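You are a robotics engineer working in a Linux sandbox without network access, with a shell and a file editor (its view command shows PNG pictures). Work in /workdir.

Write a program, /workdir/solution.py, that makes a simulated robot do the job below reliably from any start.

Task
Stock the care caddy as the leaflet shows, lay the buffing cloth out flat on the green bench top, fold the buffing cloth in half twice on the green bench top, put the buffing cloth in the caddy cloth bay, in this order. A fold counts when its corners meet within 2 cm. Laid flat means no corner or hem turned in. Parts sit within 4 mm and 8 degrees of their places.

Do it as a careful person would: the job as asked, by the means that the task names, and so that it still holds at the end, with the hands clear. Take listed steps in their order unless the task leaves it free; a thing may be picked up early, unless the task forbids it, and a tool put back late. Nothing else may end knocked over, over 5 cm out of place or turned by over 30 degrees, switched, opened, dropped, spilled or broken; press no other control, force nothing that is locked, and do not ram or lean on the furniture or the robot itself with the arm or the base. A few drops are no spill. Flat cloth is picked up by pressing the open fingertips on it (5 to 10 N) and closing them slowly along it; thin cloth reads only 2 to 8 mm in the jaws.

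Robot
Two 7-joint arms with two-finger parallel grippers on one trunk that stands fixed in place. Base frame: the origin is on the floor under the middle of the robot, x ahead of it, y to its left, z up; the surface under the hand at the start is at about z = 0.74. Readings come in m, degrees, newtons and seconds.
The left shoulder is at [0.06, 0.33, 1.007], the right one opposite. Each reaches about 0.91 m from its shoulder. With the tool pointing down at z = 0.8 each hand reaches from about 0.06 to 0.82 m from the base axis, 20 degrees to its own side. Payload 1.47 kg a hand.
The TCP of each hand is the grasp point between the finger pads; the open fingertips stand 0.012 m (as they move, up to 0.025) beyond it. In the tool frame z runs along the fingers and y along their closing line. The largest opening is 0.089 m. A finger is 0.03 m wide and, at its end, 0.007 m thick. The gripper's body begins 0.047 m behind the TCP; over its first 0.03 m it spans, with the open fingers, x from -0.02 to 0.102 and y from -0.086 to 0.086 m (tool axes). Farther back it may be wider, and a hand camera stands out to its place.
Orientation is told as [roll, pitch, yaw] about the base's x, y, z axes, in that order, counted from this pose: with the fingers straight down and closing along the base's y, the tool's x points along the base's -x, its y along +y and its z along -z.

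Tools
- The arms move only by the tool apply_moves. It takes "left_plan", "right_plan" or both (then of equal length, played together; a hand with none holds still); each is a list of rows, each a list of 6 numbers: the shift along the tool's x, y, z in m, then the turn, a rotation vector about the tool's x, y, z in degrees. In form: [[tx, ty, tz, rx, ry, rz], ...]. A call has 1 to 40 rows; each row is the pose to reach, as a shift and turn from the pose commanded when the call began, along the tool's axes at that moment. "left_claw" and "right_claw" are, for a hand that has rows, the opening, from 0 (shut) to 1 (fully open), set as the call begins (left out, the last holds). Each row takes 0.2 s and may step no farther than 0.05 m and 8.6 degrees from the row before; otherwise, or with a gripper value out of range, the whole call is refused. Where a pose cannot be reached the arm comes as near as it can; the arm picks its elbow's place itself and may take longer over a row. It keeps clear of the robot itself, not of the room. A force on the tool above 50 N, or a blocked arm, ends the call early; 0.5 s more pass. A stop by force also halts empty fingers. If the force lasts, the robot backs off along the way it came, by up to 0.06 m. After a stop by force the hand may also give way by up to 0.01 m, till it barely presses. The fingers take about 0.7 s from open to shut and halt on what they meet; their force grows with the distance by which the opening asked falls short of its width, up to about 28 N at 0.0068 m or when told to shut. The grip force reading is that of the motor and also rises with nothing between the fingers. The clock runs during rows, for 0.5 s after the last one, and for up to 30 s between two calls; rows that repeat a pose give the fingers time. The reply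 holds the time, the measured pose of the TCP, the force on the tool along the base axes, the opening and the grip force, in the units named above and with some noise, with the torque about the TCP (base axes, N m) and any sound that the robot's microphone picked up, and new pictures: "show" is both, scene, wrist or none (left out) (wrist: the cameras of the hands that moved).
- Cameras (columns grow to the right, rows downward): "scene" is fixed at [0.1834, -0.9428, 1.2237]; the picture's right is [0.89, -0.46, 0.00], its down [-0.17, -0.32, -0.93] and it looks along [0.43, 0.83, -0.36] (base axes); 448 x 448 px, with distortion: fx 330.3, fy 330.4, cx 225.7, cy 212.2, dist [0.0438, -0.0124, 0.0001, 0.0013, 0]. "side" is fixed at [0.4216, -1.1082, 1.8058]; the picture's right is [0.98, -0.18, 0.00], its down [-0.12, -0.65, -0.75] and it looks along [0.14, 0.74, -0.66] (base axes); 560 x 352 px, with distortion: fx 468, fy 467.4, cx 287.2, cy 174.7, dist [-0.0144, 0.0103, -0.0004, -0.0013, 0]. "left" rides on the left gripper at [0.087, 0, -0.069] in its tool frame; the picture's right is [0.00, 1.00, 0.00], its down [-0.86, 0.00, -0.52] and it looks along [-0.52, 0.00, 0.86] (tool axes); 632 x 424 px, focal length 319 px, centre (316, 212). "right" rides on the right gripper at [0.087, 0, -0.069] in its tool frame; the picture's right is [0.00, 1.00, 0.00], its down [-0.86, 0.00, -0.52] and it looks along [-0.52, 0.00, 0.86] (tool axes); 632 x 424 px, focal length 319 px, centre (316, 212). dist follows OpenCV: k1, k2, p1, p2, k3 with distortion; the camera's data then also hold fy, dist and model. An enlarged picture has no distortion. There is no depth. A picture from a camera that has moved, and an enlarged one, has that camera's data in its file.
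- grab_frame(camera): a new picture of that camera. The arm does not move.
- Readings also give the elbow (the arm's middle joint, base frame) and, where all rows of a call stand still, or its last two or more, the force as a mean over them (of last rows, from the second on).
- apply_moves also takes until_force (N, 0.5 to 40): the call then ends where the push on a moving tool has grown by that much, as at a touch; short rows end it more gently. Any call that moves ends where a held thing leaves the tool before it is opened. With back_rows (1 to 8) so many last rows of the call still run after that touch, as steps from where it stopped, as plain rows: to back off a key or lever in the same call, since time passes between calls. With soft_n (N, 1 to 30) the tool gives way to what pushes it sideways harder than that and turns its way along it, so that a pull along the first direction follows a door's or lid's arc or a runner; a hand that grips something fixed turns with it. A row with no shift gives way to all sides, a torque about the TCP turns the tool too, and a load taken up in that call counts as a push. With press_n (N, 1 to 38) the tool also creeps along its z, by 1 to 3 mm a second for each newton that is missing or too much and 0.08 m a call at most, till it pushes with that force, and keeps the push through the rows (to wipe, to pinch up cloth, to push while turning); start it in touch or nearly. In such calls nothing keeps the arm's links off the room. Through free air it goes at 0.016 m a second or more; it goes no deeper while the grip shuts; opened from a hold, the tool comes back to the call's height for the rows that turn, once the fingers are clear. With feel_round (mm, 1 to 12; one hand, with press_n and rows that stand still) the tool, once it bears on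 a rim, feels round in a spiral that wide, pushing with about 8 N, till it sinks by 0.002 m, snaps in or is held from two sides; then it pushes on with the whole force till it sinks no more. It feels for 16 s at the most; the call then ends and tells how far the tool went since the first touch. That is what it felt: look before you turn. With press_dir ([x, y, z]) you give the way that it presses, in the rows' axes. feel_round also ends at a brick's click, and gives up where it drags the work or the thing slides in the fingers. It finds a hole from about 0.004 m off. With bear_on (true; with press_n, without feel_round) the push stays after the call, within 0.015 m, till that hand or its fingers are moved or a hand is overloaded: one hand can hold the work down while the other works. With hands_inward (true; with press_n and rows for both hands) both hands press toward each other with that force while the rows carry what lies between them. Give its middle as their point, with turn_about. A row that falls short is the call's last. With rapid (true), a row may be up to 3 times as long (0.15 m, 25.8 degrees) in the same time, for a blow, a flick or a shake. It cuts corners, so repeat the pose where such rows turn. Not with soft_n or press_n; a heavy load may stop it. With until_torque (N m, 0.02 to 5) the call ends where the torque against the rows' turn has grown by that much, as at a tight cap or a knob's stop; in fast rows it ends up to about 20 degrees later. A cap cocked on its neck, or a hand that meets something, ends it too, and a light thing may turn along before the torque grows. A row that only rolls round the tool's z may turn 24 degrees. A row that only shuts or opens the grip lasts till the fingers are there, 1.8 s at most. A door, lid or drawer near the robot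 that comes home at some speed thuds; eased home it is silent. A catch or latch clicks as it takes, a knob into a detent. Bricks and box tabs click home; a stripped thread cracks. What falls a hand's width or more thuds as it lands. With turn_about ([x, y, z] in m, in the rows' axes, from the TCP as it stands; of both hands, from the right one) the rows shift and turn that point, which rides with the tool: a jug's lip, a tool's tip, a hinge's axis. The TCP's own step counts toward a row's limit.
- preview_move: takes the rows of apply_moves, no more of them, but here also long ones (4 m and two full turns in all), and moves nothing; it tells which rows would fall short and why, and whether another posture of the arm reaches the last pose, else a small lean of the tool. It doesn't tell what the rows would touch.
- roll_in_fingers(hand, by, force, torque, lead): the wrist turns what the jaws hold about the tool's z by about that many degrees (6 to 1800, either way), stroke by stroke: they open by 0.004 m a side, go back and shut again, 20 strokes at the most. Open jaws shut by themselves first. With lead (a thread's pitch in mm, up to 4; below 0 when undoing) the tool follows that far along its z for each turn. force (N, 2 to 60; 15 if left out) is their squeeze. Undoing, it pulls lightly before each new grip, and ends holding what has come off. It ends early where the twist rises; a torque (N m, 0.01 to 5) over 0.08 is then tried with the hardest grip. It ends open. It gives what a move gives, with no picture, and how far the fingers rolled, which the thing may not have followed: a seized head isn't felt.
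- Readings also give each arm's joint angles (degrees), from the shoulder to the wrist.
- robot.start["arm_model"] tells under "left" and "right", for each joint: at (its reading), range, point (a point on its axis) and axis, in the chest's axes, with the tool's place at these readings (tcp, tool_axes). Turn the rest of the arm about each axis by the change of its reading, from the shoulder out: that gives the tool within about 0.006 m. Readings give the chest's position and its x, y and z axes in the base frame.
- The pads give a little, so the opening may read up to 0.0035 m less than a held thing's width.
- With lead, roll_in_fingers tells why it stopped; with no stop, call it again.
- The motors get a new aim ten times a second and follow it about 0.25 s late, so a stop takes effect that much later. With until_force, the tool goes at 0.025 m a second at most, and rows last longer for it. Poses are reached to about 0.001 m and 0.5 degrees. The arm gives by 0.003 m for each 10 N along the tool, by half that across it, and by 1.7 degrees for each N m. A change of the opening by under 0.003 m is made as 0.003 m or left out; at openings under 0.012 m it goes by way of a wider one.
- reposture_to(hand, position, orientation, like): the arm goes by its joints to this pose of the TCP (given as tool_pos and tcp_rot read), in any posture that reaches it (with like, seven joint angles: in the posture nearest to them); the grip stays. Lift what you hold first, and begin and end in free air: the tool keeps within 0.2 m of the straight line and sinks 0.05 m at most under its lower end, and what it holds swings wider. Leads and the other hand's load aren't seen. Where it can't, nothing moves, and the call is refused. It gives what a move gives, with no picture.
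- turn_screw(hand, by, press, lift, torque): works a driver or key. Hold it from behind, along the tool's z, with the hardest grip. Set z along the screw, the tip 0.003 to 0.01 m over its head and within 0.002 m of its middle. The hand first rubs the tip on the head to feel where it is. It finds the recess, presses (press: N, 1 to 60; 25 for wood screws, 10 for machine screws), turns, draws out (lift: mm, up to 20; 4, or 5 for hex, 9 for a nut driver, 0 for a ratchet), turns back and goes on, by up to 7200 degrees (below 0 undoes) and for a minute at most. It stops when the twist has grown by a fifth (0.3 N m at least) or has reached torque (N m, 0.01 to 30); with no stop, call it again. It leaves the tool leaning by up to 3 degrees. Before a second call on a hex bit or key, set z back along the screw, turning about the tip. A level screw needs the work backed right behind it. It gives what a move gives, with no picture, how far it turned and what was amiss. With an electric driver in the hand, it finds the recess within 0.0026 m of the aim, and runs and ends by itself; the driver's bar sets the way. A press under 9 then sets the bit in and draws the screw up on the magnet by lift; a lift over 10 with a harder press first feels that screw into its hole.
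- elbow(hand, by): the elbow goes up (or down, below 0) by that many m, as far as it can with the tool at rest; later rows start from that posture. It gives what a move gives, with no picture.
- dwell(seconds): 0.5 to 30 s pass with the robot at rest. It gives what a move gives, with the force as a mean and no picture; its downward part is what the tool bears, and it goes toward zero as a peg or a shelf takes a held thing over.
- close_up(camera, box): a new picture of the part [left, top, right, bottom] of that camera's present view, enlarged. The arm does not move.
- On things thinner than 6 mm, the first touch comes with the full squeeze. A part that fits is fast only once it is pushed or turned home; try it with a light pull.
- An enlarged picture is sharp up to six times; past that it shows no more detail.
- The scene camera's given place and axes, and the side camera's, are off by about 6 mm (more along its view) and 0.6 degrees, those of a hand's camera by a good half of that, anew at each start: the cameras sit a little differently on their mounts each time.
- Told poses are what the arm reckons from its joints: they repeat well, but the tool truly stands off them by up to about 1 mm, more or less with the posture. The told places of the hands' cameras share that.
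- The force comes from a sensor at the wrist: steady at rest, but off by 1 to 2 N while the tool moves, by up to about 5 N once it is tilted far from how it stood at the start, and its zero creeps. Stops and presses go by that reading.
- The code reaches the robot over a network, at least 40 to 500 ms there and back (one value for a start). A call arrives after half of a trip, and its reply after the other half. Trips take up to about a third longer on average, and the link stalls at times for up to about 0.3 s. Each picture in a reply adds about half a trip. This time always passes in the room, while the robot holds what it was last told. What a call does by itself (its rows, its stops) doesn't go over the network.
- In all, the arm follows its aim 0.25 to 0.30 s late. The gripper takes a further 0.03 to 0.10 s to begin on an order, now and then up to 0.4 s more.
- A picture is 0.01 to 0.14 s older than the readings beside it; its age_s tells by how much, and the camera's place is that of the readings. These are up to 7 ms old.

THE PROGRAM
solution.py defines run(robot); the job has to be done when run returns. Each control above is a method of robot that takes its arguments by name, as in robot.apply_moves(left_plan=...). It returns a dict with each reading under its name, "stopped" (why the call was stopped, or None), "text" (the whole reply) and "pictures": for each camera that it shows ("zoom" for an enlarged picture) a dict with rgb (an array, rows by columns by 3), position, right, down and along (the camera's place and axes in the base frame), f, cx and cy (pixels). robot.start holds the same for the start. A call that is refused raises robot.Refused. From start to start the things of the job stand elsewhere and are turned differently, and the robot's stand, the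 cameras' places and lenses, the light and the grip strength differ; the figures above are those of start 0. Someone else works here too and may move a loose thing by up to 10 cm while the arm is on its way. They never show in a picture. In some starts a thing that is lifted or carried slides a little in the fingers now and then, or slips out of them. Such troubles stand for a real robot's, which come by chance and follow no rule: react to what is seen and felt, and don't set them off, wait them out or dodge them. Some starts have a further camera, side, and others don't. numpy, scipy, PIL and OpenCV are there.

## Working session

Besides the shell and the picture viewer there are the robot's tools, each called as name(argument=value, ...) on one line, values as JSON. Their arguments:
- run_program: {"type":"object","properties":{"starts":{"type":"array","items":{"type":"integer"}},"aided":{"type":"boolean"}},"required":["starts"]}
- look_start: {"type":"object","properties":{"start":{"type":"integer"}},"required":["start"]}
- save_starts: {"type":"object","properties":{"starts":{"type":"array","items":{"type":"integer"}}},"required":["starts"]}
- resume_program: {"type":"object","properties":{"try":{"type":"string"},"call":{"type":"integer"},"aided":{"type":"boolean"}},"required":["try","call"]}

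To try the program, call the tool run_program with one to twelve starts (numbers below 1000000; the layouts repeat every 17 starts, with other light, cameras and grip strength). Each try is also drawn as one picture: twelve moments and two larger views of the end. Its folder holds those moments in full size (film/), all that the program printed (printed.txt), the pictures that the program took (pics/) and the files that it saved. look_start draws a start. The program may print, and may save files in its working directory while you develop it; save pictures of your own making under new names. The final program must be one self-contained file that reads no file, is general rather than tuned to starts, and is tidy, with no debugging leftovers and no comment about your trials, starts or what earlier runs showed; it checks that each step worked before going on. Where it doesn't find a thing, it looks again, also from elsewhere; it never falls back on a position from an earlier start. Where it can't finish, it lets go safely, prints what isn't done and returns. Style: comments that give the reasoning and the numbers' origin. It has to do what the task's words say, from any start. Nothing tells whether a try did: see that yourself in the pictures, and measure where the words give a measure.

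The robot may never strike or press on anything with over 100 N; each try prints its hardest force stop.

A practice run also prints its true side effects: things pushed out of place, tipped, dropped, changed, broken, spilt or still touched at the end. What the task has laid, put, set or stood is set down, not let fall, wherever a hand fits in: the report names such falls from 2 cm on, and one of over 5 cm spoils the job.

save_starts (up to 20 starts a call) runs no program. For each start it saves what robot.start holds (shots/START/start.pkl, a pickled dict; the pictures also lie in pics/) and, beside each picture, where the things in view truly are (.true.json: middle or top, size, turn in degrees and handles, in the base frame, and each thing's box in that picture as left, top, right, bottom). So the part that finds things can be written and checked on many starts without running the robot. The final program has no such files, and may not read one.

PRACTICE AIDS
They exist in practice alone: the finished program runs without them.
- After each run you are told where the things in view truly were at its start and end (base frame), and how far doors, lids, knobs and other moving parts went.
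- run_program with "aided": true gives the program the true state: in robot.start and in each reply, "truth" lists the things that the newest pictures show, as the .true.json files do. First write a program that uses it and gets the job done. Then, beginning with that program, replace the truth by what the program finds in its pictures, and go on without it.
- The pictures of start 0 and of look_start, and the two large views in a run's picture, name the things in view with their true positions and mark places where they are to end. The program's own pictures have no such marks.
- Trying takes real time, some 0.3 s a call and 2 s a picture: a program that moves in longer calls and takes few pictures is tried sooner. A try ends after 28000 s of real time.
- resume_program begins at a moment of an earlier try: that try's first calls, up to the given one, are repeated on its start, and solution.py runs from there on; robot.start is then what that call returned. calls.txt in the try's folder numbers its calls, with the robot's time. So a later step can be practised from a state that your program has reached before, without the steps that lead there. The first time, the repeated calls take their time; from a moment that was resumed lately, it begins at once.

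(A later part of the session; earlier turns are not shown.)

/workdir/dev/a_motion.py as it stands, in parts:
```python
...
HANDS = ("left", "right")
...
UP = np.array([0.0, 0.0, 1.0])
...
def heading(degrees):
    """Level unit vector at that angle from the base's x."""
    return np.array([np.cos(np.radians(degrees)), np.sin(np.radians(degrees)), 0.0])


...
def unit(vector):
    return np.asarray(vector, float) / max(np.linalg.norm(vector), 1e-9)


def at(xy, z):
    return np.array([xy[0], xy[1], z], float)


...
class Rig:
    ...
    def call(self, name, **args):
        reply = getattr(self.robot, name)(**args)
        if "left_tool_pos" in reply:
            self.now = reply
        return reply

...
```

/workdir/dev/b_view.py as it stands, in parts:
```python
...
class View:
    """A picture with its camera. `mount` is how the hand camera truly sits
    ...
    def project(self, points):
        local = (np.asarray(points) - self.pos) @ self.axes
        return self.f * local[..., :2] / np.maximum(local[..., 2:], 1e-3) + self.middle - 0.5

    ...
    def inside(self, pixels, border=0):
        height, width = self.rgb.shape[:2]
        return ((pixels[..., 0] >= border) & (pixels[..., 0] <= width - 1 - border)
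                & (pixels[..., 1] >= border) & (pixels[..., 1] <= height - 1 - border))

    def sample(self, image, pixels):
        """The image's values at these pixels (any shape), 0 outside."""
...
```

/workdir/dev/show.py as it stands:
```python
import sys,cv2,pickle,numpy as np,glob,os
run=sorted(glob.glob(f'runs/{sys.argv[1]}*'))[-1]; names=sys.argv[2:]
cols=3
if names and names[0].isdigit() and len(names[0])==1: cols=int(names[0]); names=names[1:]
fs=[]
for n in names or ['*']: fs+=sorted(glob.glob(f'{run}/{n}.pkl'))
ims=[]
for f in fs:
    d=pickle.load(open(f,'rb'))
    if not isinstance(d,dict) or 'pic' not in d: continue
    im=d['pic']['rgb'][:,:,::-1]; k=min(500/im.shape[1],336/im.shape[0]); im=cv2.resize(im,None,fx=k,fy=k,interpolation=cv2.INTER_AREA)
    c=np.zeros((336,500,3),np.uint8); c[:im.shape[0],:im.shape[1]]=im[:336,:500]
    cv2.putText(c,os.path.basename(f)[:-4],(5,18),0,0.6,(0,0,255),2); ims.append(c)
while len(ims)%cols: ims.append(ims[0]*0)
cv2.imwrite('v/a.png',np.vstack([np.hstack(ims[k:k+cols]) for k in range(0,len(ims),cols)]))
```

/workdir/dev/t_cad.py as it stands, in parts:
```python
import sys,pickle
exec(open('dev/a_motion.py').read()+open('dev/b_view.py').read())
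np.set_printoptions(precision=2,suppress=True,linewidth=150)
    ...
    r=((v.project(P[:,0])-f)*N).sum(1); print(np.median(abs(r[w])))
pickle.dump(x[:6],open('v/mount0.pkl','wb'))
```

```bash
cd /workdir; cat > dev/t_prof.py <<'E'
import sys,pickle,glob
exec(open('dev/a_motion.py').read()+open('dev/b_view.py').read())
m=pickle.load(open('v/mount0.pkl','rb')); out=[]
for f in sorted(glob.glob('runs/010_start0/*0z.pkl')):
    d=pickle.load(open(f,'rb')); v=View(d['pic'],m); n=f.split('/')[-1][:-6].replace('_',' '); c=np.array(d['truth'][n]['centre'])
    s=np.cross(UP,unit(at(c-v.pos,0)))
    r,z=np.meshgrid(np.arange(-.03,.03,.0002),np.arange(.125,-.015,-.0002))
    im=v.sample(v.rgb,v.project(at(c,.74)+r[...,None]*s+z[...,None]*UP))[:,:,::-1].copy()
    for i in range(25,700,50): cv2.line(im,(0,i),(14,i),(0,0,255)); cv2.putText(im,'%d'%round(125-i*.2),(14,i+4),0,0.4,(0,0,255))
    for i in range(0,300,50): cv2.line(im,(i,0),(i,8),(0,0,255))
    out.append(im)
cv2.imwrite('v/b.png',np.hstack(out))
E
python3 dev/t_prof.py; python3 dev/show.py 010 3 'g?'
```

```text
(no output)
```

View /workdir/v/b.png

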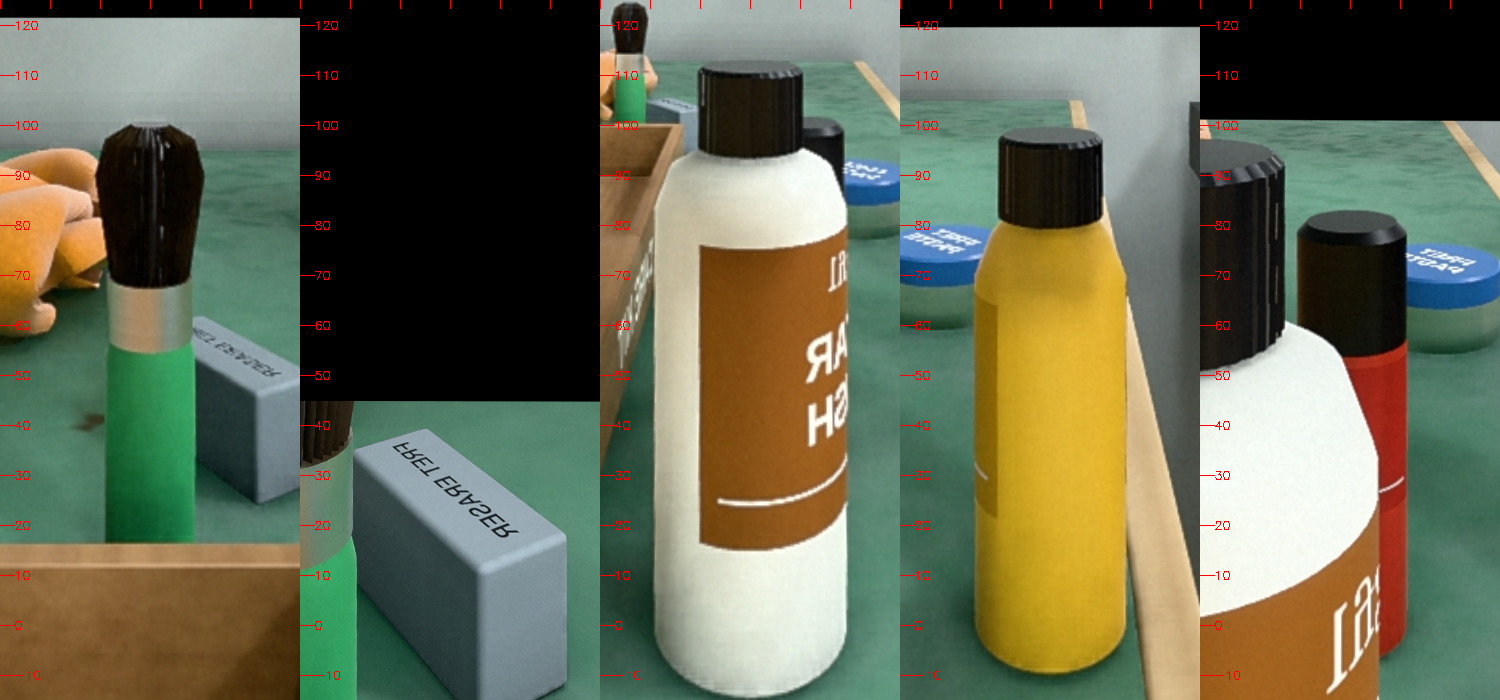

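View /workdir/v/a.png

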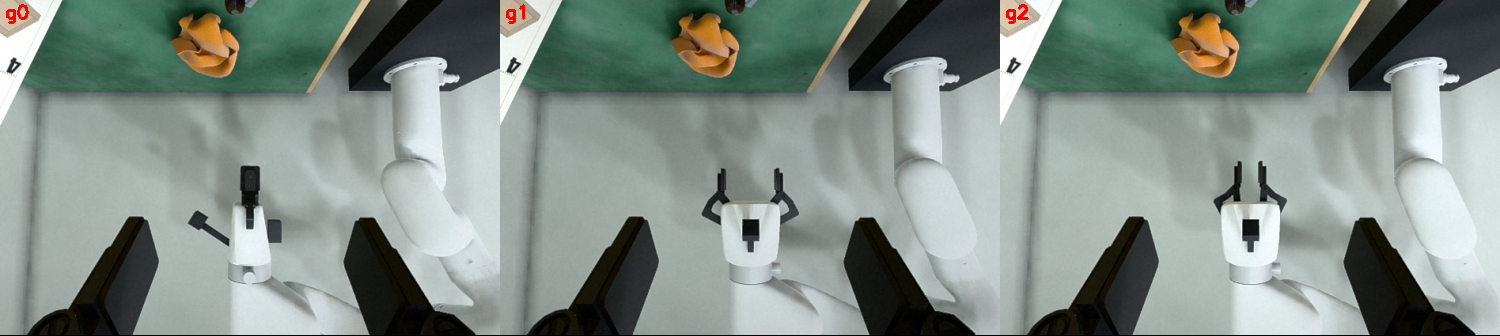

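```bash
cd /workdir; cat > dev/t_prof.py <<'E'
import sys,pickle,glob
exec(open('dev/a_motion.py').read()+open('dev/b_view.py').read())
m=pickle.load(open('v/mount0.pkl','rb')); out=[]
for k in range(3):
    d=pickle.load(open(f'runs/010_start0/g{k}.pkl','rb')); v=View(d['pic'],m); c=np.array(d['read']['left_tool_pos'])
    r,z=np.meshgrid(np.arange(-.125,.125,.0005),np.arange(.3,-.04,-.0005))
    im=v.sample(v.rgb,v.project(c+r[...,None]*np.array([1,0,0])+z[...,None]*UP))[:,:,::-1].copy()
    for i in range(0,680,40): cv2.line(im,(0,i),(14,i),(0,0,255)); cv2.putText(im,'%d'%round(300-i*.5),(14,i+4),0,0.4,(0,0,255))
    for i in range(10,500,40): cv2.line(im,(i,660),(i,680),(0,0,255)); cv2.putText(im,'%d'%round(i*.5-125),(i-10,655),0,0.4,(0,0,255))
    out.append(im)
cv2.imwrite('v/b.png',np.hstack(out))
E
python3 dev/t_prof.py
```

```text
(no output)
```

View /workdir/v/b.png

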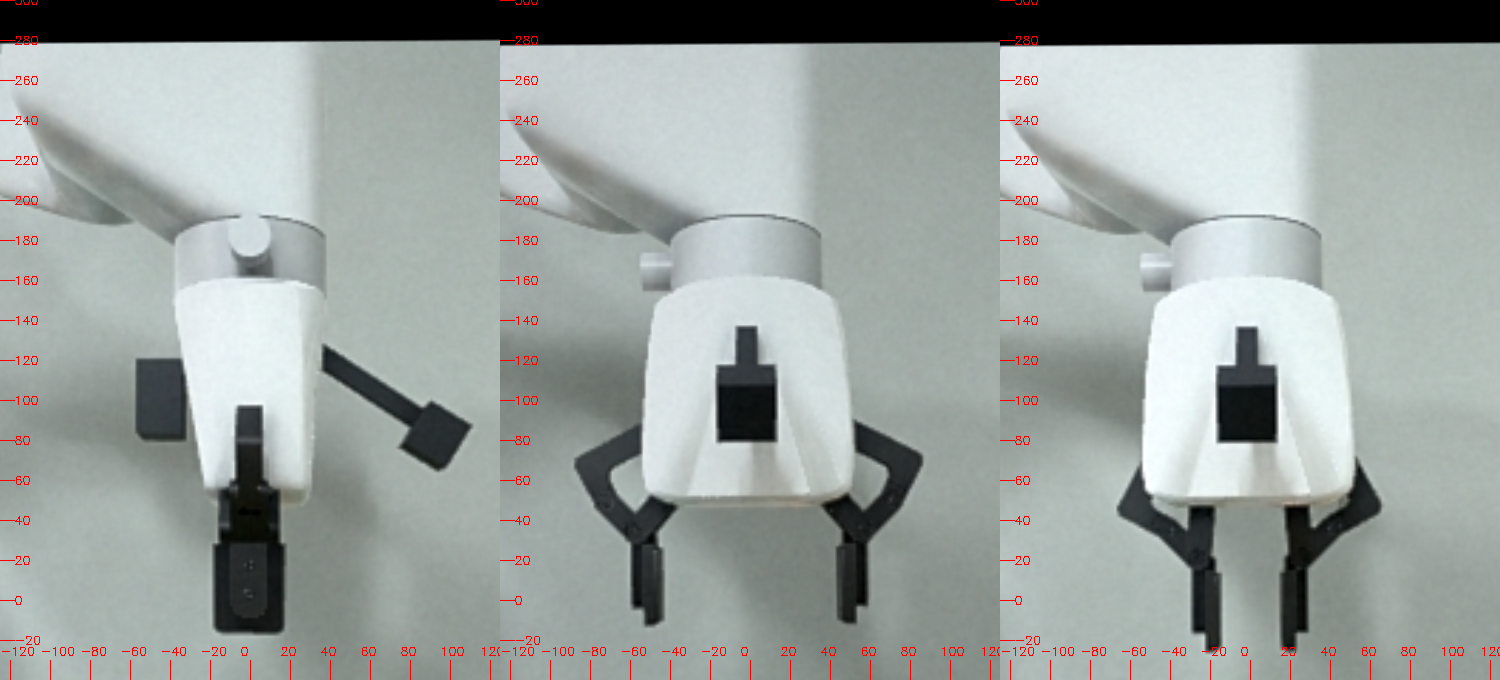

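```bash
cd /workdir; cat > dev/t_col.py <<'E'
import sys,pickle,glob,json
exec(open('dev/a_motion.py').read()+open('dev/b_view.py').read())
np.set_printoptions(precision=2,suppress=True,linewidth=170)
S={}
def add(n,v,P,hsv):
    u=v.project(np.array(P)); 
    if v.inside(u,3).all() and (u[...,1]<255).all(): S.setdefault(n,[]).append(np.median(v.sample(hsv,u.reshape(-1,2).round()),0)/[1,1,mv])
for s in range(17):
    d=pickle.load(open(f'shots/{s}/start.pkl','rb')); T={}
    for f in glob.glob(f'shots/{s}/pics/*.true.json'):
        for t in json.load(open(f))['things']: T[t['name']]=t
    for cam in HANDS:
        v=View(d['pictures'][cam]); hsv=cv2.cvtColor(cv2.GaussianBlur(v.rgb,(0,0),1).astype(np.float32)/255,cv2.COLOR_RGB2HSV)
        g=(hsv[...,0]>120)&(hsv[...,0]<185)&(hsv[...,1]>0.25); mv=np.median(hsv[...,2][g]); S.setdefault('mat',[]).append(np.median(hsv[g],0))
        def side(n,r,z):
            c=np.array(T[n]['centre']); return [at(c,.74+z)+r*unit(at(v.pos-c,0))]
        def top(n,z,r=0): c=np.array(T[n]['centre']); return [at(c,.74+z)+r*heading(a) for a in range(0,360,40)]
        add('polish white',v,side('guitar polish bottle',.018,.085),hsv); add('cap',v,top('guitar polish bottle',.112),hsv)
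        add('oil',v,side('lemon oil bottle',.014,.07),hsv); add('stick',v,side('string cleaner stick',.011,.02),hsv)
        add('tin',v,top('fret paste tin',.026,.019),hsv); add('eraser',v,top('fret eraser',.028,.005),hsv)
        add('handle',v,side('dusting brush',.009,.035),hsv); add('head',v,top('dusting brush',.09,.004),hsv)
        c=np.array(T['care caddy']['centre']); add('caddy',v,[at(c,.774)+[-.03,-.093,0]],hsv); add('bay',v,[at(c,.746)+[.04,.06,0]],hsv)
        add('cloth',v,top('buffing cloth',.035,.015),hsv); add('table',v,[at(c,.74)+[0,-.26,0]],hsv)
for n,a in S.items():
    a=np.array(a); a[:,0]=np.where(a[:,0]>330,a[:,0]-360,a[:,0]); print(f'{n:13}',len(a),*[np.percentile(a[:,k],[0,10,50,90,100]) for k in range(3)])
E
python3 dev/t_col.py
```

```text
mat           34 [132.77 135.5  148.52 157.98 162.86] [0.34 0.36 0.4  0.45 0.48] [0.34 0.37 0.43 0.5  0.57]
eraser        18 [ 32.   158.   196.82 205.8  210.  ] [0.04 0.04 0.12 0.19 0.44] [0.39 1.22 1.45 1.63 1.67]
handle        31 [137.91 139.07 144.94 148.38 151.14] [0.67 0.73 0.82 0.89 0.9 ] [0.61 0.7  0.97 1.21 1.3 ]
head          24 [18.46 24.98 33.62 40.45 50.  ] [0.09 0.18 0.32 0.54 0.76] [0.14 0.22 0.35 0.48 0.56]
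bay           23 [26.47 29.77 30.81 32.1  34.74] [0.43 0.44 0.52 0.59 0.63] [1.3  1.35 1.45 1.69 1.87]
cloth         17 [26.71 28.53 31.84 33.71 35.09] [0.7  0.71 0.82 0.89 0.93] [1.2  1.3  1.55 2.   2.07]
polish white  13 [ 27.57  30.26  72.   192.   240.  ] [0.   0.02 0.06 0.5  0.77] [0.66 1.25 1.82 2.33 2.34]
cap           13 [ 40.   50.4 200.  240.  270. ] [0.04 0.05 0.15 0.37 0.47] [0.11 0.13 0.23 0.39 0.49]
oil           17 [41.93 42.86 44.5  48.14 50.49] [0.62 0.7  0.84 0.93 0.97] [0.97 1.12 1.87 2.13 2.52]
stick         14 [ 8.    9.33 12.05 25.79 53.33] [0.07 0.5  0.87 0.95 0.97] [0.22 0.4  1.04 1.28 1.35]
tin           23 [208.85 209.12 210.8  213.59 216.55] [0.46 0.59 0.67 0.77 0.83] [1.2  1.36 1.53 1.68 1.93]
caddy         15 [29.12 29.27 30.77 32.16 34.91] [0.42 0.46 0.53 0.58 0.59] [1.21 1.33 1.44 1.56 1.72]
table         13 [33.57 34.79 36.52 42.53 45.  ] [0.23 0.28 0.34 0.41 0.41] [1.93 1.95 2.09 2.29 2.38]
```

```bash
cd /workdir && ls -la . dev && cat dev/a_motion.py
```

```text
.:
total 60
drwxr-xr-x  8 agent agent  4096 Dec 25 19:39 .
drwxr-xr-x 22 root  root   4096 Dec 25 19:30 ..
drwxr-xr-x  2 agent agent  4096 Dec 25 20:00 dev
drwxr-xr-x  2 agent agent  4096 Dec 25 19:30 pics
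drwxr-xr-x 11 agent agent  4096 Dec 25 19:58 runs
drwxr-xr-x 19 agent agent  4096 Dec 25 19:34 shots
-rw-r--r--  1 agent agent 21564 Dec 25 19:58 solution.py
drwxr-xr-x  3 agent agent  4096 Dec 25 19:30 start0
-rw-r--r--  1 agent agent   489 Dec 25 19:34 summ.py
drwxr-xr-x  2 agent agent  4096 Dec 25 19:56 v

dev:
total 92
drwxr-xr-x 2 agent agent  4096 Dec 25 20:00 .
drwxr-xr-x 8 agent agent  4096 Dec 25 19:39 ..
-rw-r--r-- 1 agent agent 13453 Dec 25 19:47 a_motion.py
-rw-r--r-- 1 agent agent  4855 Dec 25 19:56 b_view.py
-rw-r--r-- 1 agent agent  1922 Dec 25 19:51 dbg.py
-rw-r--r-- 1 agent agent  1306 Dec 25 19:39 e1.py
-rw-r--r-- 1 agent agent  2192 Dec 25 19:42 e2.py
-rw-r--r-- 1 agent agent   563 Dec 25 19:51 e3.py
-rw-r--r-- 1 agent agent   486 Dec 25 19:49 e3h.py
-rw-r--r-- 1 agent agent  1334 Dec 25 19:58 e4.py
-rw-r--r-- 1 agent agent   758 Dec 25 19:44 fitik.py
-rw-r--r-- 1 agent agent  1606 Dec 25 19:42 kin0.py
-rw-r--r-- 1 agent agent  3255 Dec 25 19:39 lib0.py
-rw-r--r-- 1 agent agent   826 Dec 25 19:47 show.py
-rw-r--r-- 1 agent agent  2050 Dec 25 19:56 t_cad.py
-rw-r--r-- 1 agent agent  1927 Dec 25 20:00 t_col.py
-rw-r--r-- 1 agent agent   660 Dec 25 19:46 t_kin.py
-rw-r--r-- 1 agent agent   769 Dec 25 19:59 t_prof.py
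-rw-r--r-- 1 agent agent   614 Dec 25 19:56 t_rect.py
import cv2
import numpy as np
from scipy import ndimage, optimize
from scipy.spatial.transform import Rotation

HANDS = ("left", "right")
OTHER = {"left": "right", "right": "left"}
UP = np.array([0.0, 0.0, 1.0])

# ---------------------------------------------------------------------------
# The hand, from the robot's description
# ---------------------------------------------------------------------------
FINGERS_DOWN = np.diag([-1.0, 1.0, -1.0])   # tool axes at roll = pitch = yaw = 0
FULL_OPENING = 0.089
CAMERA_AT = np.array([0.087, 0.0, -0.069])  # in the tool's frame


class Failed(Exception):
    """A step could not be done; the text says which."""


def tip_length(opening):
    """How far the fingertips stand beyond the TCP. They swing on links, from
    0.012 m when open to 0.025 m (the values between: touched on the bench)."""
    return float(np.interp(opening, [0.0, 0.022, 0.044, 0.067, 0.089],
                           [0.0242, 0.025, 0.0237, 0.0195, 0.012]))


def turn(axis, angle):
    """Rotation matrix about a unit axis, angle in radians (Rodrigues)."""
    x, y, z = axis
    cross = np.array([[0, -z, y], [z, 0, -x], [-y, x, 0]])
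    return np.eye(3) + np.sin(angle) * cross + (1 - np.cos(angle)) * cross @ cross


def rotvec(matrix):
    return Rotation.from_matrix(matrix).as_rotvec()


def heading(degrees):
    """Level unit vector at that angle from the base's x."""
    return np.array([np.cos(np.radians(degrees)), np.sin(np.radians(degrees)), 0.0])


def bearing(vector):
    return float(np.degrees(np.arctan2(vector[1], vector[0])))


def wrap(degrees, period=360.0):
    return (degrees + period / 2) % period - period / 2


def unit(vector):
    return np.asarray(vector, float) / max(np.linalg.norm(vector), 1e-9)


def at(xy, z):
    return np.array([xy[0], xy[1], z], float)


def attitude(yaw, lean=0.0, toward=0.0):
    """Tool axes: fingers down, turned by yaw, then leant so that the tips
    swing by `lean` degrees toward the heading `toward`."""
    return (turn(np.cross(heading(toward), UP), np.radians(lean))
            @ turn(UP, np.radians(yaw)) @ FINGERS_DOWN)


# ---------------------------------------------------------------------------
# Kinematics. The robot does not keep its arms off the room, so every path is
# first played through on this model.
# ---------------------------------------------------------------------------
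class Chain:
    """One arm, built from robot.start["arm_model"]."""

    def __init__(self, model, chest):
        self.zero = np.radians(model["at"])
        self.limits = np.radians(model["range"])
        self.points = np.array(model["point"]) + chest
        self.axes = np.array([unit(a) for a in model["axis"]])
        self.tcp = np.array(model["tcp"]) + chest
        self.tool = np.array(model["tool_axes"]).T
        self.shoulder = self.points[0]

    def forward(self, q):
        """TCP, tool axes, and each joint's point and axis at the angles q."""
        rot, shift = np.eye(3), np.zeros(3)
        points, axes = np.empty((7, 3)), np.empty((7, 3))
        for i in range(7):
            points[i] = rot @ self.points[i] + shift
            axes[i] = rot @ self.axes[i]
            rot = rot @ turn(self.axes[i], q[i] - self.zero[i])
            shift = points[i] - rot @ self.points[i]
        return rot @ self.tcp + shift, rot @ self.tool, points, axes

    @staticmethod
    def swivel(points):
        """Angle of the elbow about the line shoulder-wrist; 0 is on top, and
        it grows toward the robot's left."""
        line = unit(points[4] - points[0])
        left = unit(np.cross(UP, line))
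        elbow = points[3] - points[0]
        return np.arctan2(elbow @ left, elbow @ np.cross(line, left))

    def solve(self, q, pos, rot, swivel=None, rounds=8):
        """Joint angles for a pose by least-norm steps from q, which is how
        the robot itself picks its elbow. None if the pose is not reached."""
        q = np.array(q, float)
        for _ in range(rounds):
            p, r, points, axes = self.forward(q)
            error = np.r_[pos - p, rotvec(rot @ r.T)]
            jac = np.vstack([np.cross(axes, p - points).T, axes.T])
            if swivel is not None:
                now = self.swivel(points)
                slope = [(self.swivel(self.forward(q + 1e-4 * e)[2]) - now) / 1e-4
                         for e in np.eye(7)]
                jac = np.vstack([jac, 0.2 * np.array(slope)])
                error = np.r_[error, 0.2 * (swivel - now)]
            if np.abs(error).max() < 3e-4:
                return q
            step = jac.T @ np.linalg.solve(jac @ jac.T + 1e-5 * np.eye(len(error)), error)
            q += step * min(1.0, 0.4 / np.abs(step).max())
        return None

    def posture(self, pos, rot, swivel):
        """Joint angles with the elbow above, swung by `swivel` (radians)."""
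        azimuth = np.radians(bearing(pos - self.shoulder))
        sense = self.axes[0][2]        # the left arm counts its odd joints the other way
        side = np.sign(swivel)
        seed = np.array([sense * (azimuth - 1.3 * side), -0.5 * abs(side),
                         sense * 1.3 * side, 1.9, 0.0, 1.2, 0.0])
        r = self.forward(seed)[1]
        seed[6] = sense * np.arctan2(rot[:, 0] @ r[:, 1], rot[:, 0] @ r[:, 0])
        q = self.solve(seed, pos, rot, swivel, rounds=40)
        if q is None:
            return None
        q[0::2] = wrap(q[0::2], 2 * np.pi)
        return q

    def spheres(self, q):
        """Centres and radii of spheres round the links. The housings at the
        elbow stand 0.115 m out to one side, those at the wrist 0.08 m; the
        hand's are from the description, with the camera on its stalk."""
        p, r, points, axes = self.forward(q)
        elbow, wrist = points[3], points[4]
        housing = elbow + 0.07 * axes[3]
        arm = [elbow, housing, points[2], 0.6 * housing + 0.4 * wrist, 0.3 * elbow + 0.7 * wrist,
               wrist + 0.035 * axes[5], wrist - 0.035 * axes[5], points[6]]
        hand = [(0, 0, -0.20), (0, 0.02, -0.10), (0, -0.02, -0.10), (0, 0.055, -0.055),
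                (0, -0.055, -0.055), (0.09, 0.02, -0.08), (0.09, -0.02, -0.08)]
        return (np.vstack([arm, p + np.array(hand) @ r.T]),
                np.array([0.048] * 8 + [0.045, 0.04, 0.04, 0.03, 0.03, 0.027, 0.027]))


def between(start, goal, share, spin):
    """The pose part of the way from start to goal. `spin` adds whole turns
    about the fingers' axis, to go round the way that joint 7 has room for."""
    (p0, r0), (p1, r1) = start, goal
    axis = np.cross(r0[:, 2], r1[:, 2])
    swing = np.arctan2(np.linalg.norm(axis), r0[:, 2] @ r1[:, 2])
    axis = unit(axis)
    rest = (turn(axis, swing) @ r0).T @ r1
    twist = np.arctan2(rest[1, 0], rest[0, 0]) + 2 * np.pi * spin
    return (p0 + share * (p1 - p0), turn(axis, share * swing) @ r0 @ turn(UP, share * twist),
            np.degrees(np.hypot(swing, twist)))


class Rig:
    """The robot, moved by poses in the base frame."""

    # The left elbow leans inward, away from the wall beside the bench, and far
    # enough that the upper arm never passes the upright, where it could flip.
    SWIVEL = {"left": np.radians(-30.0), "right": 0.0}
    # Room kept to the joints' ends (degrees): near them the robot swings its elbow.
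    MARGIN = np.radians([12, 12, 12, 22, 12, 12, 35])

    def __init__(self, robot):
        self.robot = robot
        self.now = robot.start
        chest = np.array(robot.start["chest position"])
        self.chain = {h: Chain(robot.start["arm_model"][h], chest) for h in HANDS}
        self.mount = {h: np.zeros(6) for h in HANDS}   # the cameras' errors, once measured
        self.wall_y = None
        self.obstacles = []      # functions: sphere centres -> their distances

    def call(self, name, **args):
        reply = getattr(self.robot, name)(**args)
        if "left_tool_pos" in reply:
            self.now = reply
        return reply

    def pose(self, hand):
        rot = Rotation.from_euler("xyz", self.now[hand + "_tcp_rot"], degrees=True)
        return np.array(self.now[hand + "_tool_pos"]), rot.as_matrix() @ FINGERS_DOWN

    def joints(self, hand):
        return np.radians(self.now[hand + "_joint angles"])

    def opening(self, hand):
        return self.now[hand + "_gripper_width"]

    def force(self, hand):
        return np.array(self.now[hand + "_wrist_force"])

    # -- planning -------------------------------------------------------------
    def room(self, hand, q):
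        """The arm's least distance from the wall and the other obstacles."""
        centres, radii = self.chain[hand].spheres(q)
        least = 1.0 if self.wall_y is None else (self.wall_y - centres[:, 1] - radii).min()
        for distance in self.obstacles:
            least = min(least, (distance(centres) - radii).min())
        return least

    def slack(self, hand, q):
        """The least room that any joint has beyond its margin (radians)."""
        low, high = self.chain[hand].limits.T
        return (np.minimum(q - low, high - q) - self.MARGIN).min()

    def follow(self, hand, q, poses):
        """Joint angles after the poses, or None if the arm falls short or
        comes too near a joint's end or an obstacle (unless it is leaving)."""
        slack, room = min(self.slack(hand, q) - 0.03, 0), min(self.room(hand, q) - 0.004, 0.008)
        for pos, rot in poses:
            q = self.chain[hand].solve(q, pos, rot)
            if q is None or self.slack(hand, q) < slack or self.room(hand, q) < room:
                return None
        return q

    def fits(self, hand, poses):
        """Whether the hand, in its usual posture, can go through these poses."""
        q = self.chain[hand].posture(*poses[0], self.SWIVEL[hand])
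        if q is None or self.slack(hand, q) < 0 or self.room(hand, q) < 0.012:
            return False
        rows = self.rows({hand: poses[0]}, {hand: poses[1:]}, 0.08, 20.0)[hand]
        return self.follow(hand, q, rows) is not None

    @staticmethod
    def rows(starts, paths, step, degrees, spins=None):
        """The hands' paths, cut alike into rows of at most step and degrees."""
        here = dict(starts)
        rows = {h: [] for h in paths}
        for i in range(len(next(iter(paths.values())))):
            spin = {h: spins[h] if spins and i == 0 else 0 for h in paths}
            count = max(max(np.linalg.norm(paths[h][i][0] - here[h][0]) / step,
                            between(here[h], paths[h][i], 0, spin[h])[2] / degrees) for h in paths)
            count = max(1, int(np.ceil(count)))
            for h in paths:
                rows[h] += [between(here[h], paths[h][i], k / count, spin[h])[:2]
                            for k in range(1, count + 1)]
                here[h] = paths[h][i]
        return rows

    # -- moving ---------------------------------------------------------------
    def play(self, paths, step=0.04, degrees=8.0, hold=0, grip=None, **options):
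        """Move the hands together through their lists of (position, axes)."""
        starts = {h: self.pose(h) for h in paths}
        spins = {}
        for h in paths:
            for spin in (0, 1, -1):
                trial = self.rows({h: starts[h]}, {h: paths[h]}, 0.04, 10.0, {h: spin})[h]
                if self.follow(h, self.joints(h), trial) is not None:
                    spins[h] = spin
                    break
            else:
                raise Failed(f"the {h} arm has no clear way to {np.round(paths[h][-1][0], 3)}")
        rows = self.rows(starts, paths, step, degrees, spins)
        rows = {h: r + r[-1:] * hold for h, r in rows.items()}
        count = len(next(iter(rows.values())))
        for first in range(0, count, 40):
            for h in paths:
                pos, rot = starts[h]
                part = rows[h][first:first + 40]
                options[h + "_plan"] = [np.r_[(p - pos) @ rot, np.degrees(rotvec(rot.T @ r))].tolist()
                                        for p, r in part]
                if grip is not None:
                    options[h + "_claw"] = float(np.clip(grip / FULL_OPENING, 0, 1))
                starts[h] = part[-1]
            reply = self.call("apply_moves", **options)
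            if reply["stopped"]:
                break
        return reply

    def go(self, hand, pos, rot=None, **options):
        rot = self.pose(hand)[1] if rot is None else rot
        return self.play({hand: [(np.asarray(pos, float), rot)]}, **options)

    def grip(self, hands, opening, rows=1, **options):
        """Set the opening (m) with the arms at rest."""
        for h in [hands] if isinstance(hands, str) else hands:
            options[h + "_plan"] = [[0.0] * 6] * rows
            options[h + "_claw"] = float(np.clip(opening / FULL_OPENING, 0, 1))
        return self.call("apply_moves", **options)

    def settle_elbow(self, hand, tolerance=8.0):
        """Bring the elbow back to its usual place; the tool stays."""
        chain, (pos, rot) = self.chain[hand], self.pose(hand)
        q = self.joints(hand)
        goal = chain.posture(pos, rot, self.SWIVEL[hand])
        if goal is None or self.slack(hand, goal) < -0.2:
            return
        if np.abs(goal - q).max() < np.radians(tolerance):
            return
        self.call("reposture_to", hand=hand, position=pos.tolist(),
                  orientation=list(self.now[hand + "_tcp_rot"]), like=np.degrees(goal).tolist())
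```

```bash
cd /workdir && cat dev/b_view.py dev/dbg.py dev/t_cad.py dev/e3h.py dev/show.py
```

```text
# ---------------------------------------------------------------------------
# Pictures
# ---------------------------------------------------------------------------
class View:
    """A picture with its camera. `mount` is how the hand camera truly sits
    against its told place: a shift (m) and a turn (radians) in its own axes."""

    def __init__(self, picture, mount=np.zeros(6)):
        self.rgb = np.ascontiguousarray(picture["rgb"])
        self.f, self.middle = picture["f"], np.array([picture["cx"], picture["cy"]])
        axes = np.column_stack([picture["right"], picture["down"], picture["along"]])
        self.told = np.array(picture["position"]), Rotation.from_matrix(axes).as_matrix()
        self.seat(mount)

    def seat(self, mount):
        pos, axes = self.told
        self.pos = pos + axes @ mount[:3]
        self.axes = axes @ Rotation.from_rotvec(mount[3:]).as_matrix()

    def project(self, points):
        local = (np.asarray(points) - self.pos) @ self.axes
        return self.f * local[..., :2] / np.maximum(local[..., 2:], 1e-3) + self.middle - 0.5

    def onto(self, pixels, z):
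        """Where the rays through these pixels meet the level z."""
        flat = (np.asarray(pixels, float) + 0.5 - self.middle) / self.f
        rays = np.concatenate([flat, np.ones(flat.shape[:-1] + (1,))], -1) @ self.axes.T
        return self.pos + rays * (z - self.pos[2]) / rays[..., 2:]

    def inside(self, pixels, border=0):
        height, width = self.rgb.shape[:2]
        return ((pixels[..., 0] >= border) & (pixels[..., 0] <= width - 1 - border)
                & (pixels[..., 1] >= border) & (pixels[..., 1] <= height - 1 - border))

    def sample(self, image, pixels):
        """The image's values at these pixels (any shape), 0 outside."""
        flat = np.asarray(pixels, np.float32).reshape(-1, 2)
        padded = np.vstack([flat, np.zeros((-len(flat) % 1000, 2), np.float32)]).reshape(-1, 1000, 2)
        values = cv2.remap(image, np.clip(padded, -9, 9000), None, cv2.INTER_LINEAR)
        return values.reshape((-1,) + image.shape[2:])[:len(flat)].reshape(
            pixels.shape[:-1] + image.shape[2:])


def level_grid(low, high, cell, z):
    """Points of a level grid; the first index runs along x, the second along y."""
    x, y = np.meshgrid(np.arange(low[0], high[0], cell), np.arange(low[1], high[1], cell),
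                       indexing="ij")
    return np.stack([x, y, np.full_like(x, z)], -1)


def find_edges(view, image, points, outward, reach, signed=True):
    """Look for a step in `image` across a model's outline. `points` lie on the
    outline, `outward` points off it. Gives, for each point, the step's pixel,
    the outline's normal in the picture and the step's strength (0: none).
    A signed step has to rise outward; else any change of colour counts."""
    pixels = view.project(points[:, 0])
    along = view.project(points[:, 1]) - pixels
    normals = np.stack([along[:, 1], -along[:, 0]], 1)
    normals /= np.maximum(np.linalg.norm(normals, axis=1, keepdims=True), 1e-9)
    off = view.project(points[:, 0] + 0.001 * outward) - pixels
    normals *= np.where((normals * off).sum(1) < 0, -1, 1)[:, None]
    offsets = np.arange(-reach - 1, reach + 1.01, 0.5)
    lines = pixels[:, None] + offsets[:, None] * normals[:, None]
    profile = view.sample(image, lines)
    slope = profile[:, 2:] - profile[:, :-2]
    slope = slope if signed else np.linalg.norm(slope, axis=-1)
    # Of two like steps the nearer is preferred.
    best = np.argmax((slope * (1 - 0.4 * (offsets[1:-1] / (reach + 1)) ** 2))[:, 1:-1], axis=1) + 1
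    index = np.arange(len(best))
    before, peak, after = (slope[index, best + k] for k in (-1, 0, 1))
    shift = np.clip(0.25 * (after - before) / np.maximum(2 * peak - before - after, 1e-6), -0.5, 0.5)
    seen = view.inside(lines[:, 0], 1) & view.inside(lines[:, -1], 1) & (peak >= before) & (peak >= after)
    found = pixels + (offsets[best + 1] + shift)[:, None] * normals
    return found, normals, np.where(seen, np.maximum(peak, 0), 0)


def circle_outline(centre, radius, count):
    """Points on a level circle (each with a second one a little along it), and their outward directions."""
    angles = np.arange(count) * 2 * np.pi / count
    out = np.stack([np.cos(angles), np.sin(angles), np.zeros(count)], 1)
    points = np.asarray(centre) + radius * out
    return np.stack([points, points + 0.001 * np.cross(UP, out)], 1), out


def line_outline(start, end, outward, count):
    start, end = np.asarray(start, float), np.asarray(end, float)
    points = start + np.linspace(0.1, 0.9, count)[:, None] * (end - start)
    return np.stack([points, points + 0.001 * unit(end - start)], 1), np.tile(outward, (count, 1))


def joined(parts):
    return np.concatenate([p[0] for p in parts]), np.concatenate([p[1] for p in parts])
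import time,pickle
class DRig(Rig):
    def __init__(s,robot):
        super().__init__(robot); s.truth={}; s.t0=time.time(); s.n=0; s.note(robot.start)
    def note(s,r):
        for t in r.get('truth') or []: s.truth[t['name']]=t
    def call(s,name,**a):
        r=super().call(name,**a); s.note(r); s.n+=1
        for l in r['text'].split('\n'):
            if not l.startswith(('left_','right_','clock','chest','stops so far','taken','left joints allow','right joints allow')) and 'times; it has' not in l and 'as much as was asked' not in l: print('   !',s.n,l[:200])
        return r
    def say(s,tag,h):
        r=s.now
        print(f"#{s.n} {tag} t={r['clock']} rt={time.time()-s.t0:.0f} {h[0]} p={r[h+'_tool_pos']} F={r[h+'_wrist_force']} w={r[h+'_gripper_width']} g={r[h+'_finger_force']} sw={np.degrees(Chain.swivel(s.chain[h].forward(s.joints(h))[2])):.0f}",flush=True)
    def pic(s,cam,name=None,box=None):
        r=s.call('close_up',camera=cam,box=box) if box else s.call('grab_frame',camera=cam)
        p=r['pictures']['zoom' if box else cam]
        if name: pickle.dump(dict(pic=p,read={k:v for k,v in s.now.items() if k not in('pictures','text')},truth=s.truth),open(name+'.pkl','wb'))
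        return p
    def cloth(s):
        t=s.truth['buffing cloth']; print('  cloth',t['own_corners'],t['lies_open'],t['top_z']); return np.array(t['own_corners'])
    def play(s,paths,**k):
        try: return super().play(paths,**k)
        except Failed:
            for h in paths:
                q=s.joints(h)
                for p,r in s.rows({h:s.pose(h)},{h:paths[h]},0.04,10.)[h]:
                    q2=s.chain[h].solve(q,p,r)
                    if q2 is None or s.slack(h,q2)<0 or s.room(h,q2)<0.008:
                        print('   WHY',h,p.round(3),np.degrees(q).round(),None if q2 is None else (round(s.slack(h,q2),2),round(s.room(h,q2),3))); break
                    q=q2
            raise
import sys,pickle
exec(open('dev/a_motion.py').read()+open('dev/b_view.py').read())
np.set_printoptions(precision=2,suppress=True,linewidth=150)
names=[f'c{k}' for k in range(7)]+['f0.75']
V=[View(pickle.load(open(f'runs/004_start0/{n}.pkl','rb'))['pic']) for n in names]
x0=np.r_[np.zeros(6), 0.532,-0.202,0, np.array([66,-128,20, 66,-60,16, 0,-128,25, 4,-60,12, -60,-58,10, -66,-126,11,26, -28])/1000]
def model(x):
    parts=[]
    for k in range(5): parts.append(circle_outline([x[9+3*k],x[10+3*k],0],x[11+3*k],40))
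    cx,cy,a,b=x[24:28]
    for s in(1,-1):
        parts.append(line_outline([cx+s*a,cy-b,0],[cx+s*a,cy+b,0],[s,0,0],14)); parts.append(line_outline([cx-a,cy+s*b,0],[cx+a,cy+s*b,0],[0,s,0],6))
    parts.append(line_outline([-.09,x[28],0],[.09,x[28],0],[0,-1,0],20))
    n=sum(len(p[0]) for p in parts)
    for s in(1,-1):
        parts.append(line_outline([s*.1,-.166,0],[s*.1,.166,0],[s,0,0],40)); parts.append(line_outline([-.1,s*.166,0],[.1,s*.166,0],[0,s,0],30))
    P,O=joined(parts); R=turn(UP,x[8])
    return P@R.T+[x[6],x[7],0.774],O@R.T,n
x=x0.copy()
for reach in (6,3,2,1.5):
    obs=[]; P,O,n=model(x)
    for v in V:
        v.seat(x[:6]); im=cv2.GaussianBlur(v.rgb.astype(np.float32),(0,0),0.7)
        f,N,w=find_edges(v,im[:,:,0].copy(),P[:n],O[:n],reach)
        f2,N2,w2=find_edges(v,(im[:,:,1]-im[:,:,0]),P[n:],O[n:],reach)
        w2=w2*(((v.pos-P[n:,0])*O[n:]).sum(1)<-0.005)
        obs.append((np.r_[f,f2],np.r_[N,N2],np.r_[w,w2]>8))
    def res(x):
        P,O,n=model(x); r=[]
        for v,(f,N,w) in zip(V,obs):
            v.seat(x[:6]); r.append(((v.project(P[:,0])-f)*N).sum(1)[w])
        return np.concatenate(r)
    s=optimize.least_squares(res,x,loss='soft_l1',f_scale=0.3,x_scale=0.001); x=s.x
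    print(np.median(abs(s.fun)),len(s.fun),x[:3]*1e3,np.degrees(x[3:6]),x[6:8]*1e3,np.degrees(x[8]))
print(x[9:24].reshape(5,3)*1e3,x[24:]*1e3)
P,O,n=model(x)
for v,(f,N,w) in zip(V,obs):
    r=((v.project(P[:,0])-f)*N).sum(1); print(np.median(abs(r[w])))
pickle.dump(x[:6],open('v/mount0.pkl','wb'))
T=0.74
def pinch(g,h,xy,R,w=0.04,f=6):
    g.go(h,at(xy,T+0.1),R,grip=w)
    g.go(h,at(xy,T+tip_length(w)+0.012),R)
    g.go(h,at(xy,T+tip_length(w)-0.006),R,until_force=3,step=0.004); g.say('touch',h)
    g.grip(h,w,rows=4,press_n=f); g.say('press',h)
    g.grip(h,0,rows=5,press_n=f); g.say('shut',h)
def top(g,name,xy=(0.6,0.2)):
    g.go('left',[xy[0]+0.03,xy[1],1.12],attitude(180,15,0),grip=0.089)
    g.pic('left',name); g.pic('left',name+'z',[150,30,482,252]); return g.cloth()
import sys,cv2,pickle,numpy as np,glob,os
run=sorted(glob.glob(f'runs/{sys.argv[1]}*'))[-1]; names=sys.argv[2:]
cols=3
if names and names[0].isdigit() and len(names[0])==1: cols=int(names[0]); names=names[1:]
fs=[]
for n in names or ['*']: fs+=sorted(glob.glob(f'{run}/{n}.pkl'))
ims=[]
for f in fs:
    d=pickle.load(open(f,'rb'))
    if not isinstance(d,dict) or 'pic' not in d: continue
    im=d['pic']['rgb'][:,:,::-1]; k=min(500/im.shape[1],336/im.shape[0]); im=cv2.resize(im,None,fx=k,fy=k,interpolation=cv2.INTER_AREA)
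    c=np.zeros((336,500,3),np.uint8); c[:im.shape[0],:im.shape[1]]=im[:336,:500]
    cv2.putText(c,os.path.basename(f)[:-4],(5,18),0,0.6,(0,0,255),2); ims.append(c)
while len(ims)%cols: ims.append(ims[0]*0)
cv2.imwrite('v/a.png',np.vstack([np.hstack(ims[k:k+cols]) for k in range(0,len(ims),cols)]))
```

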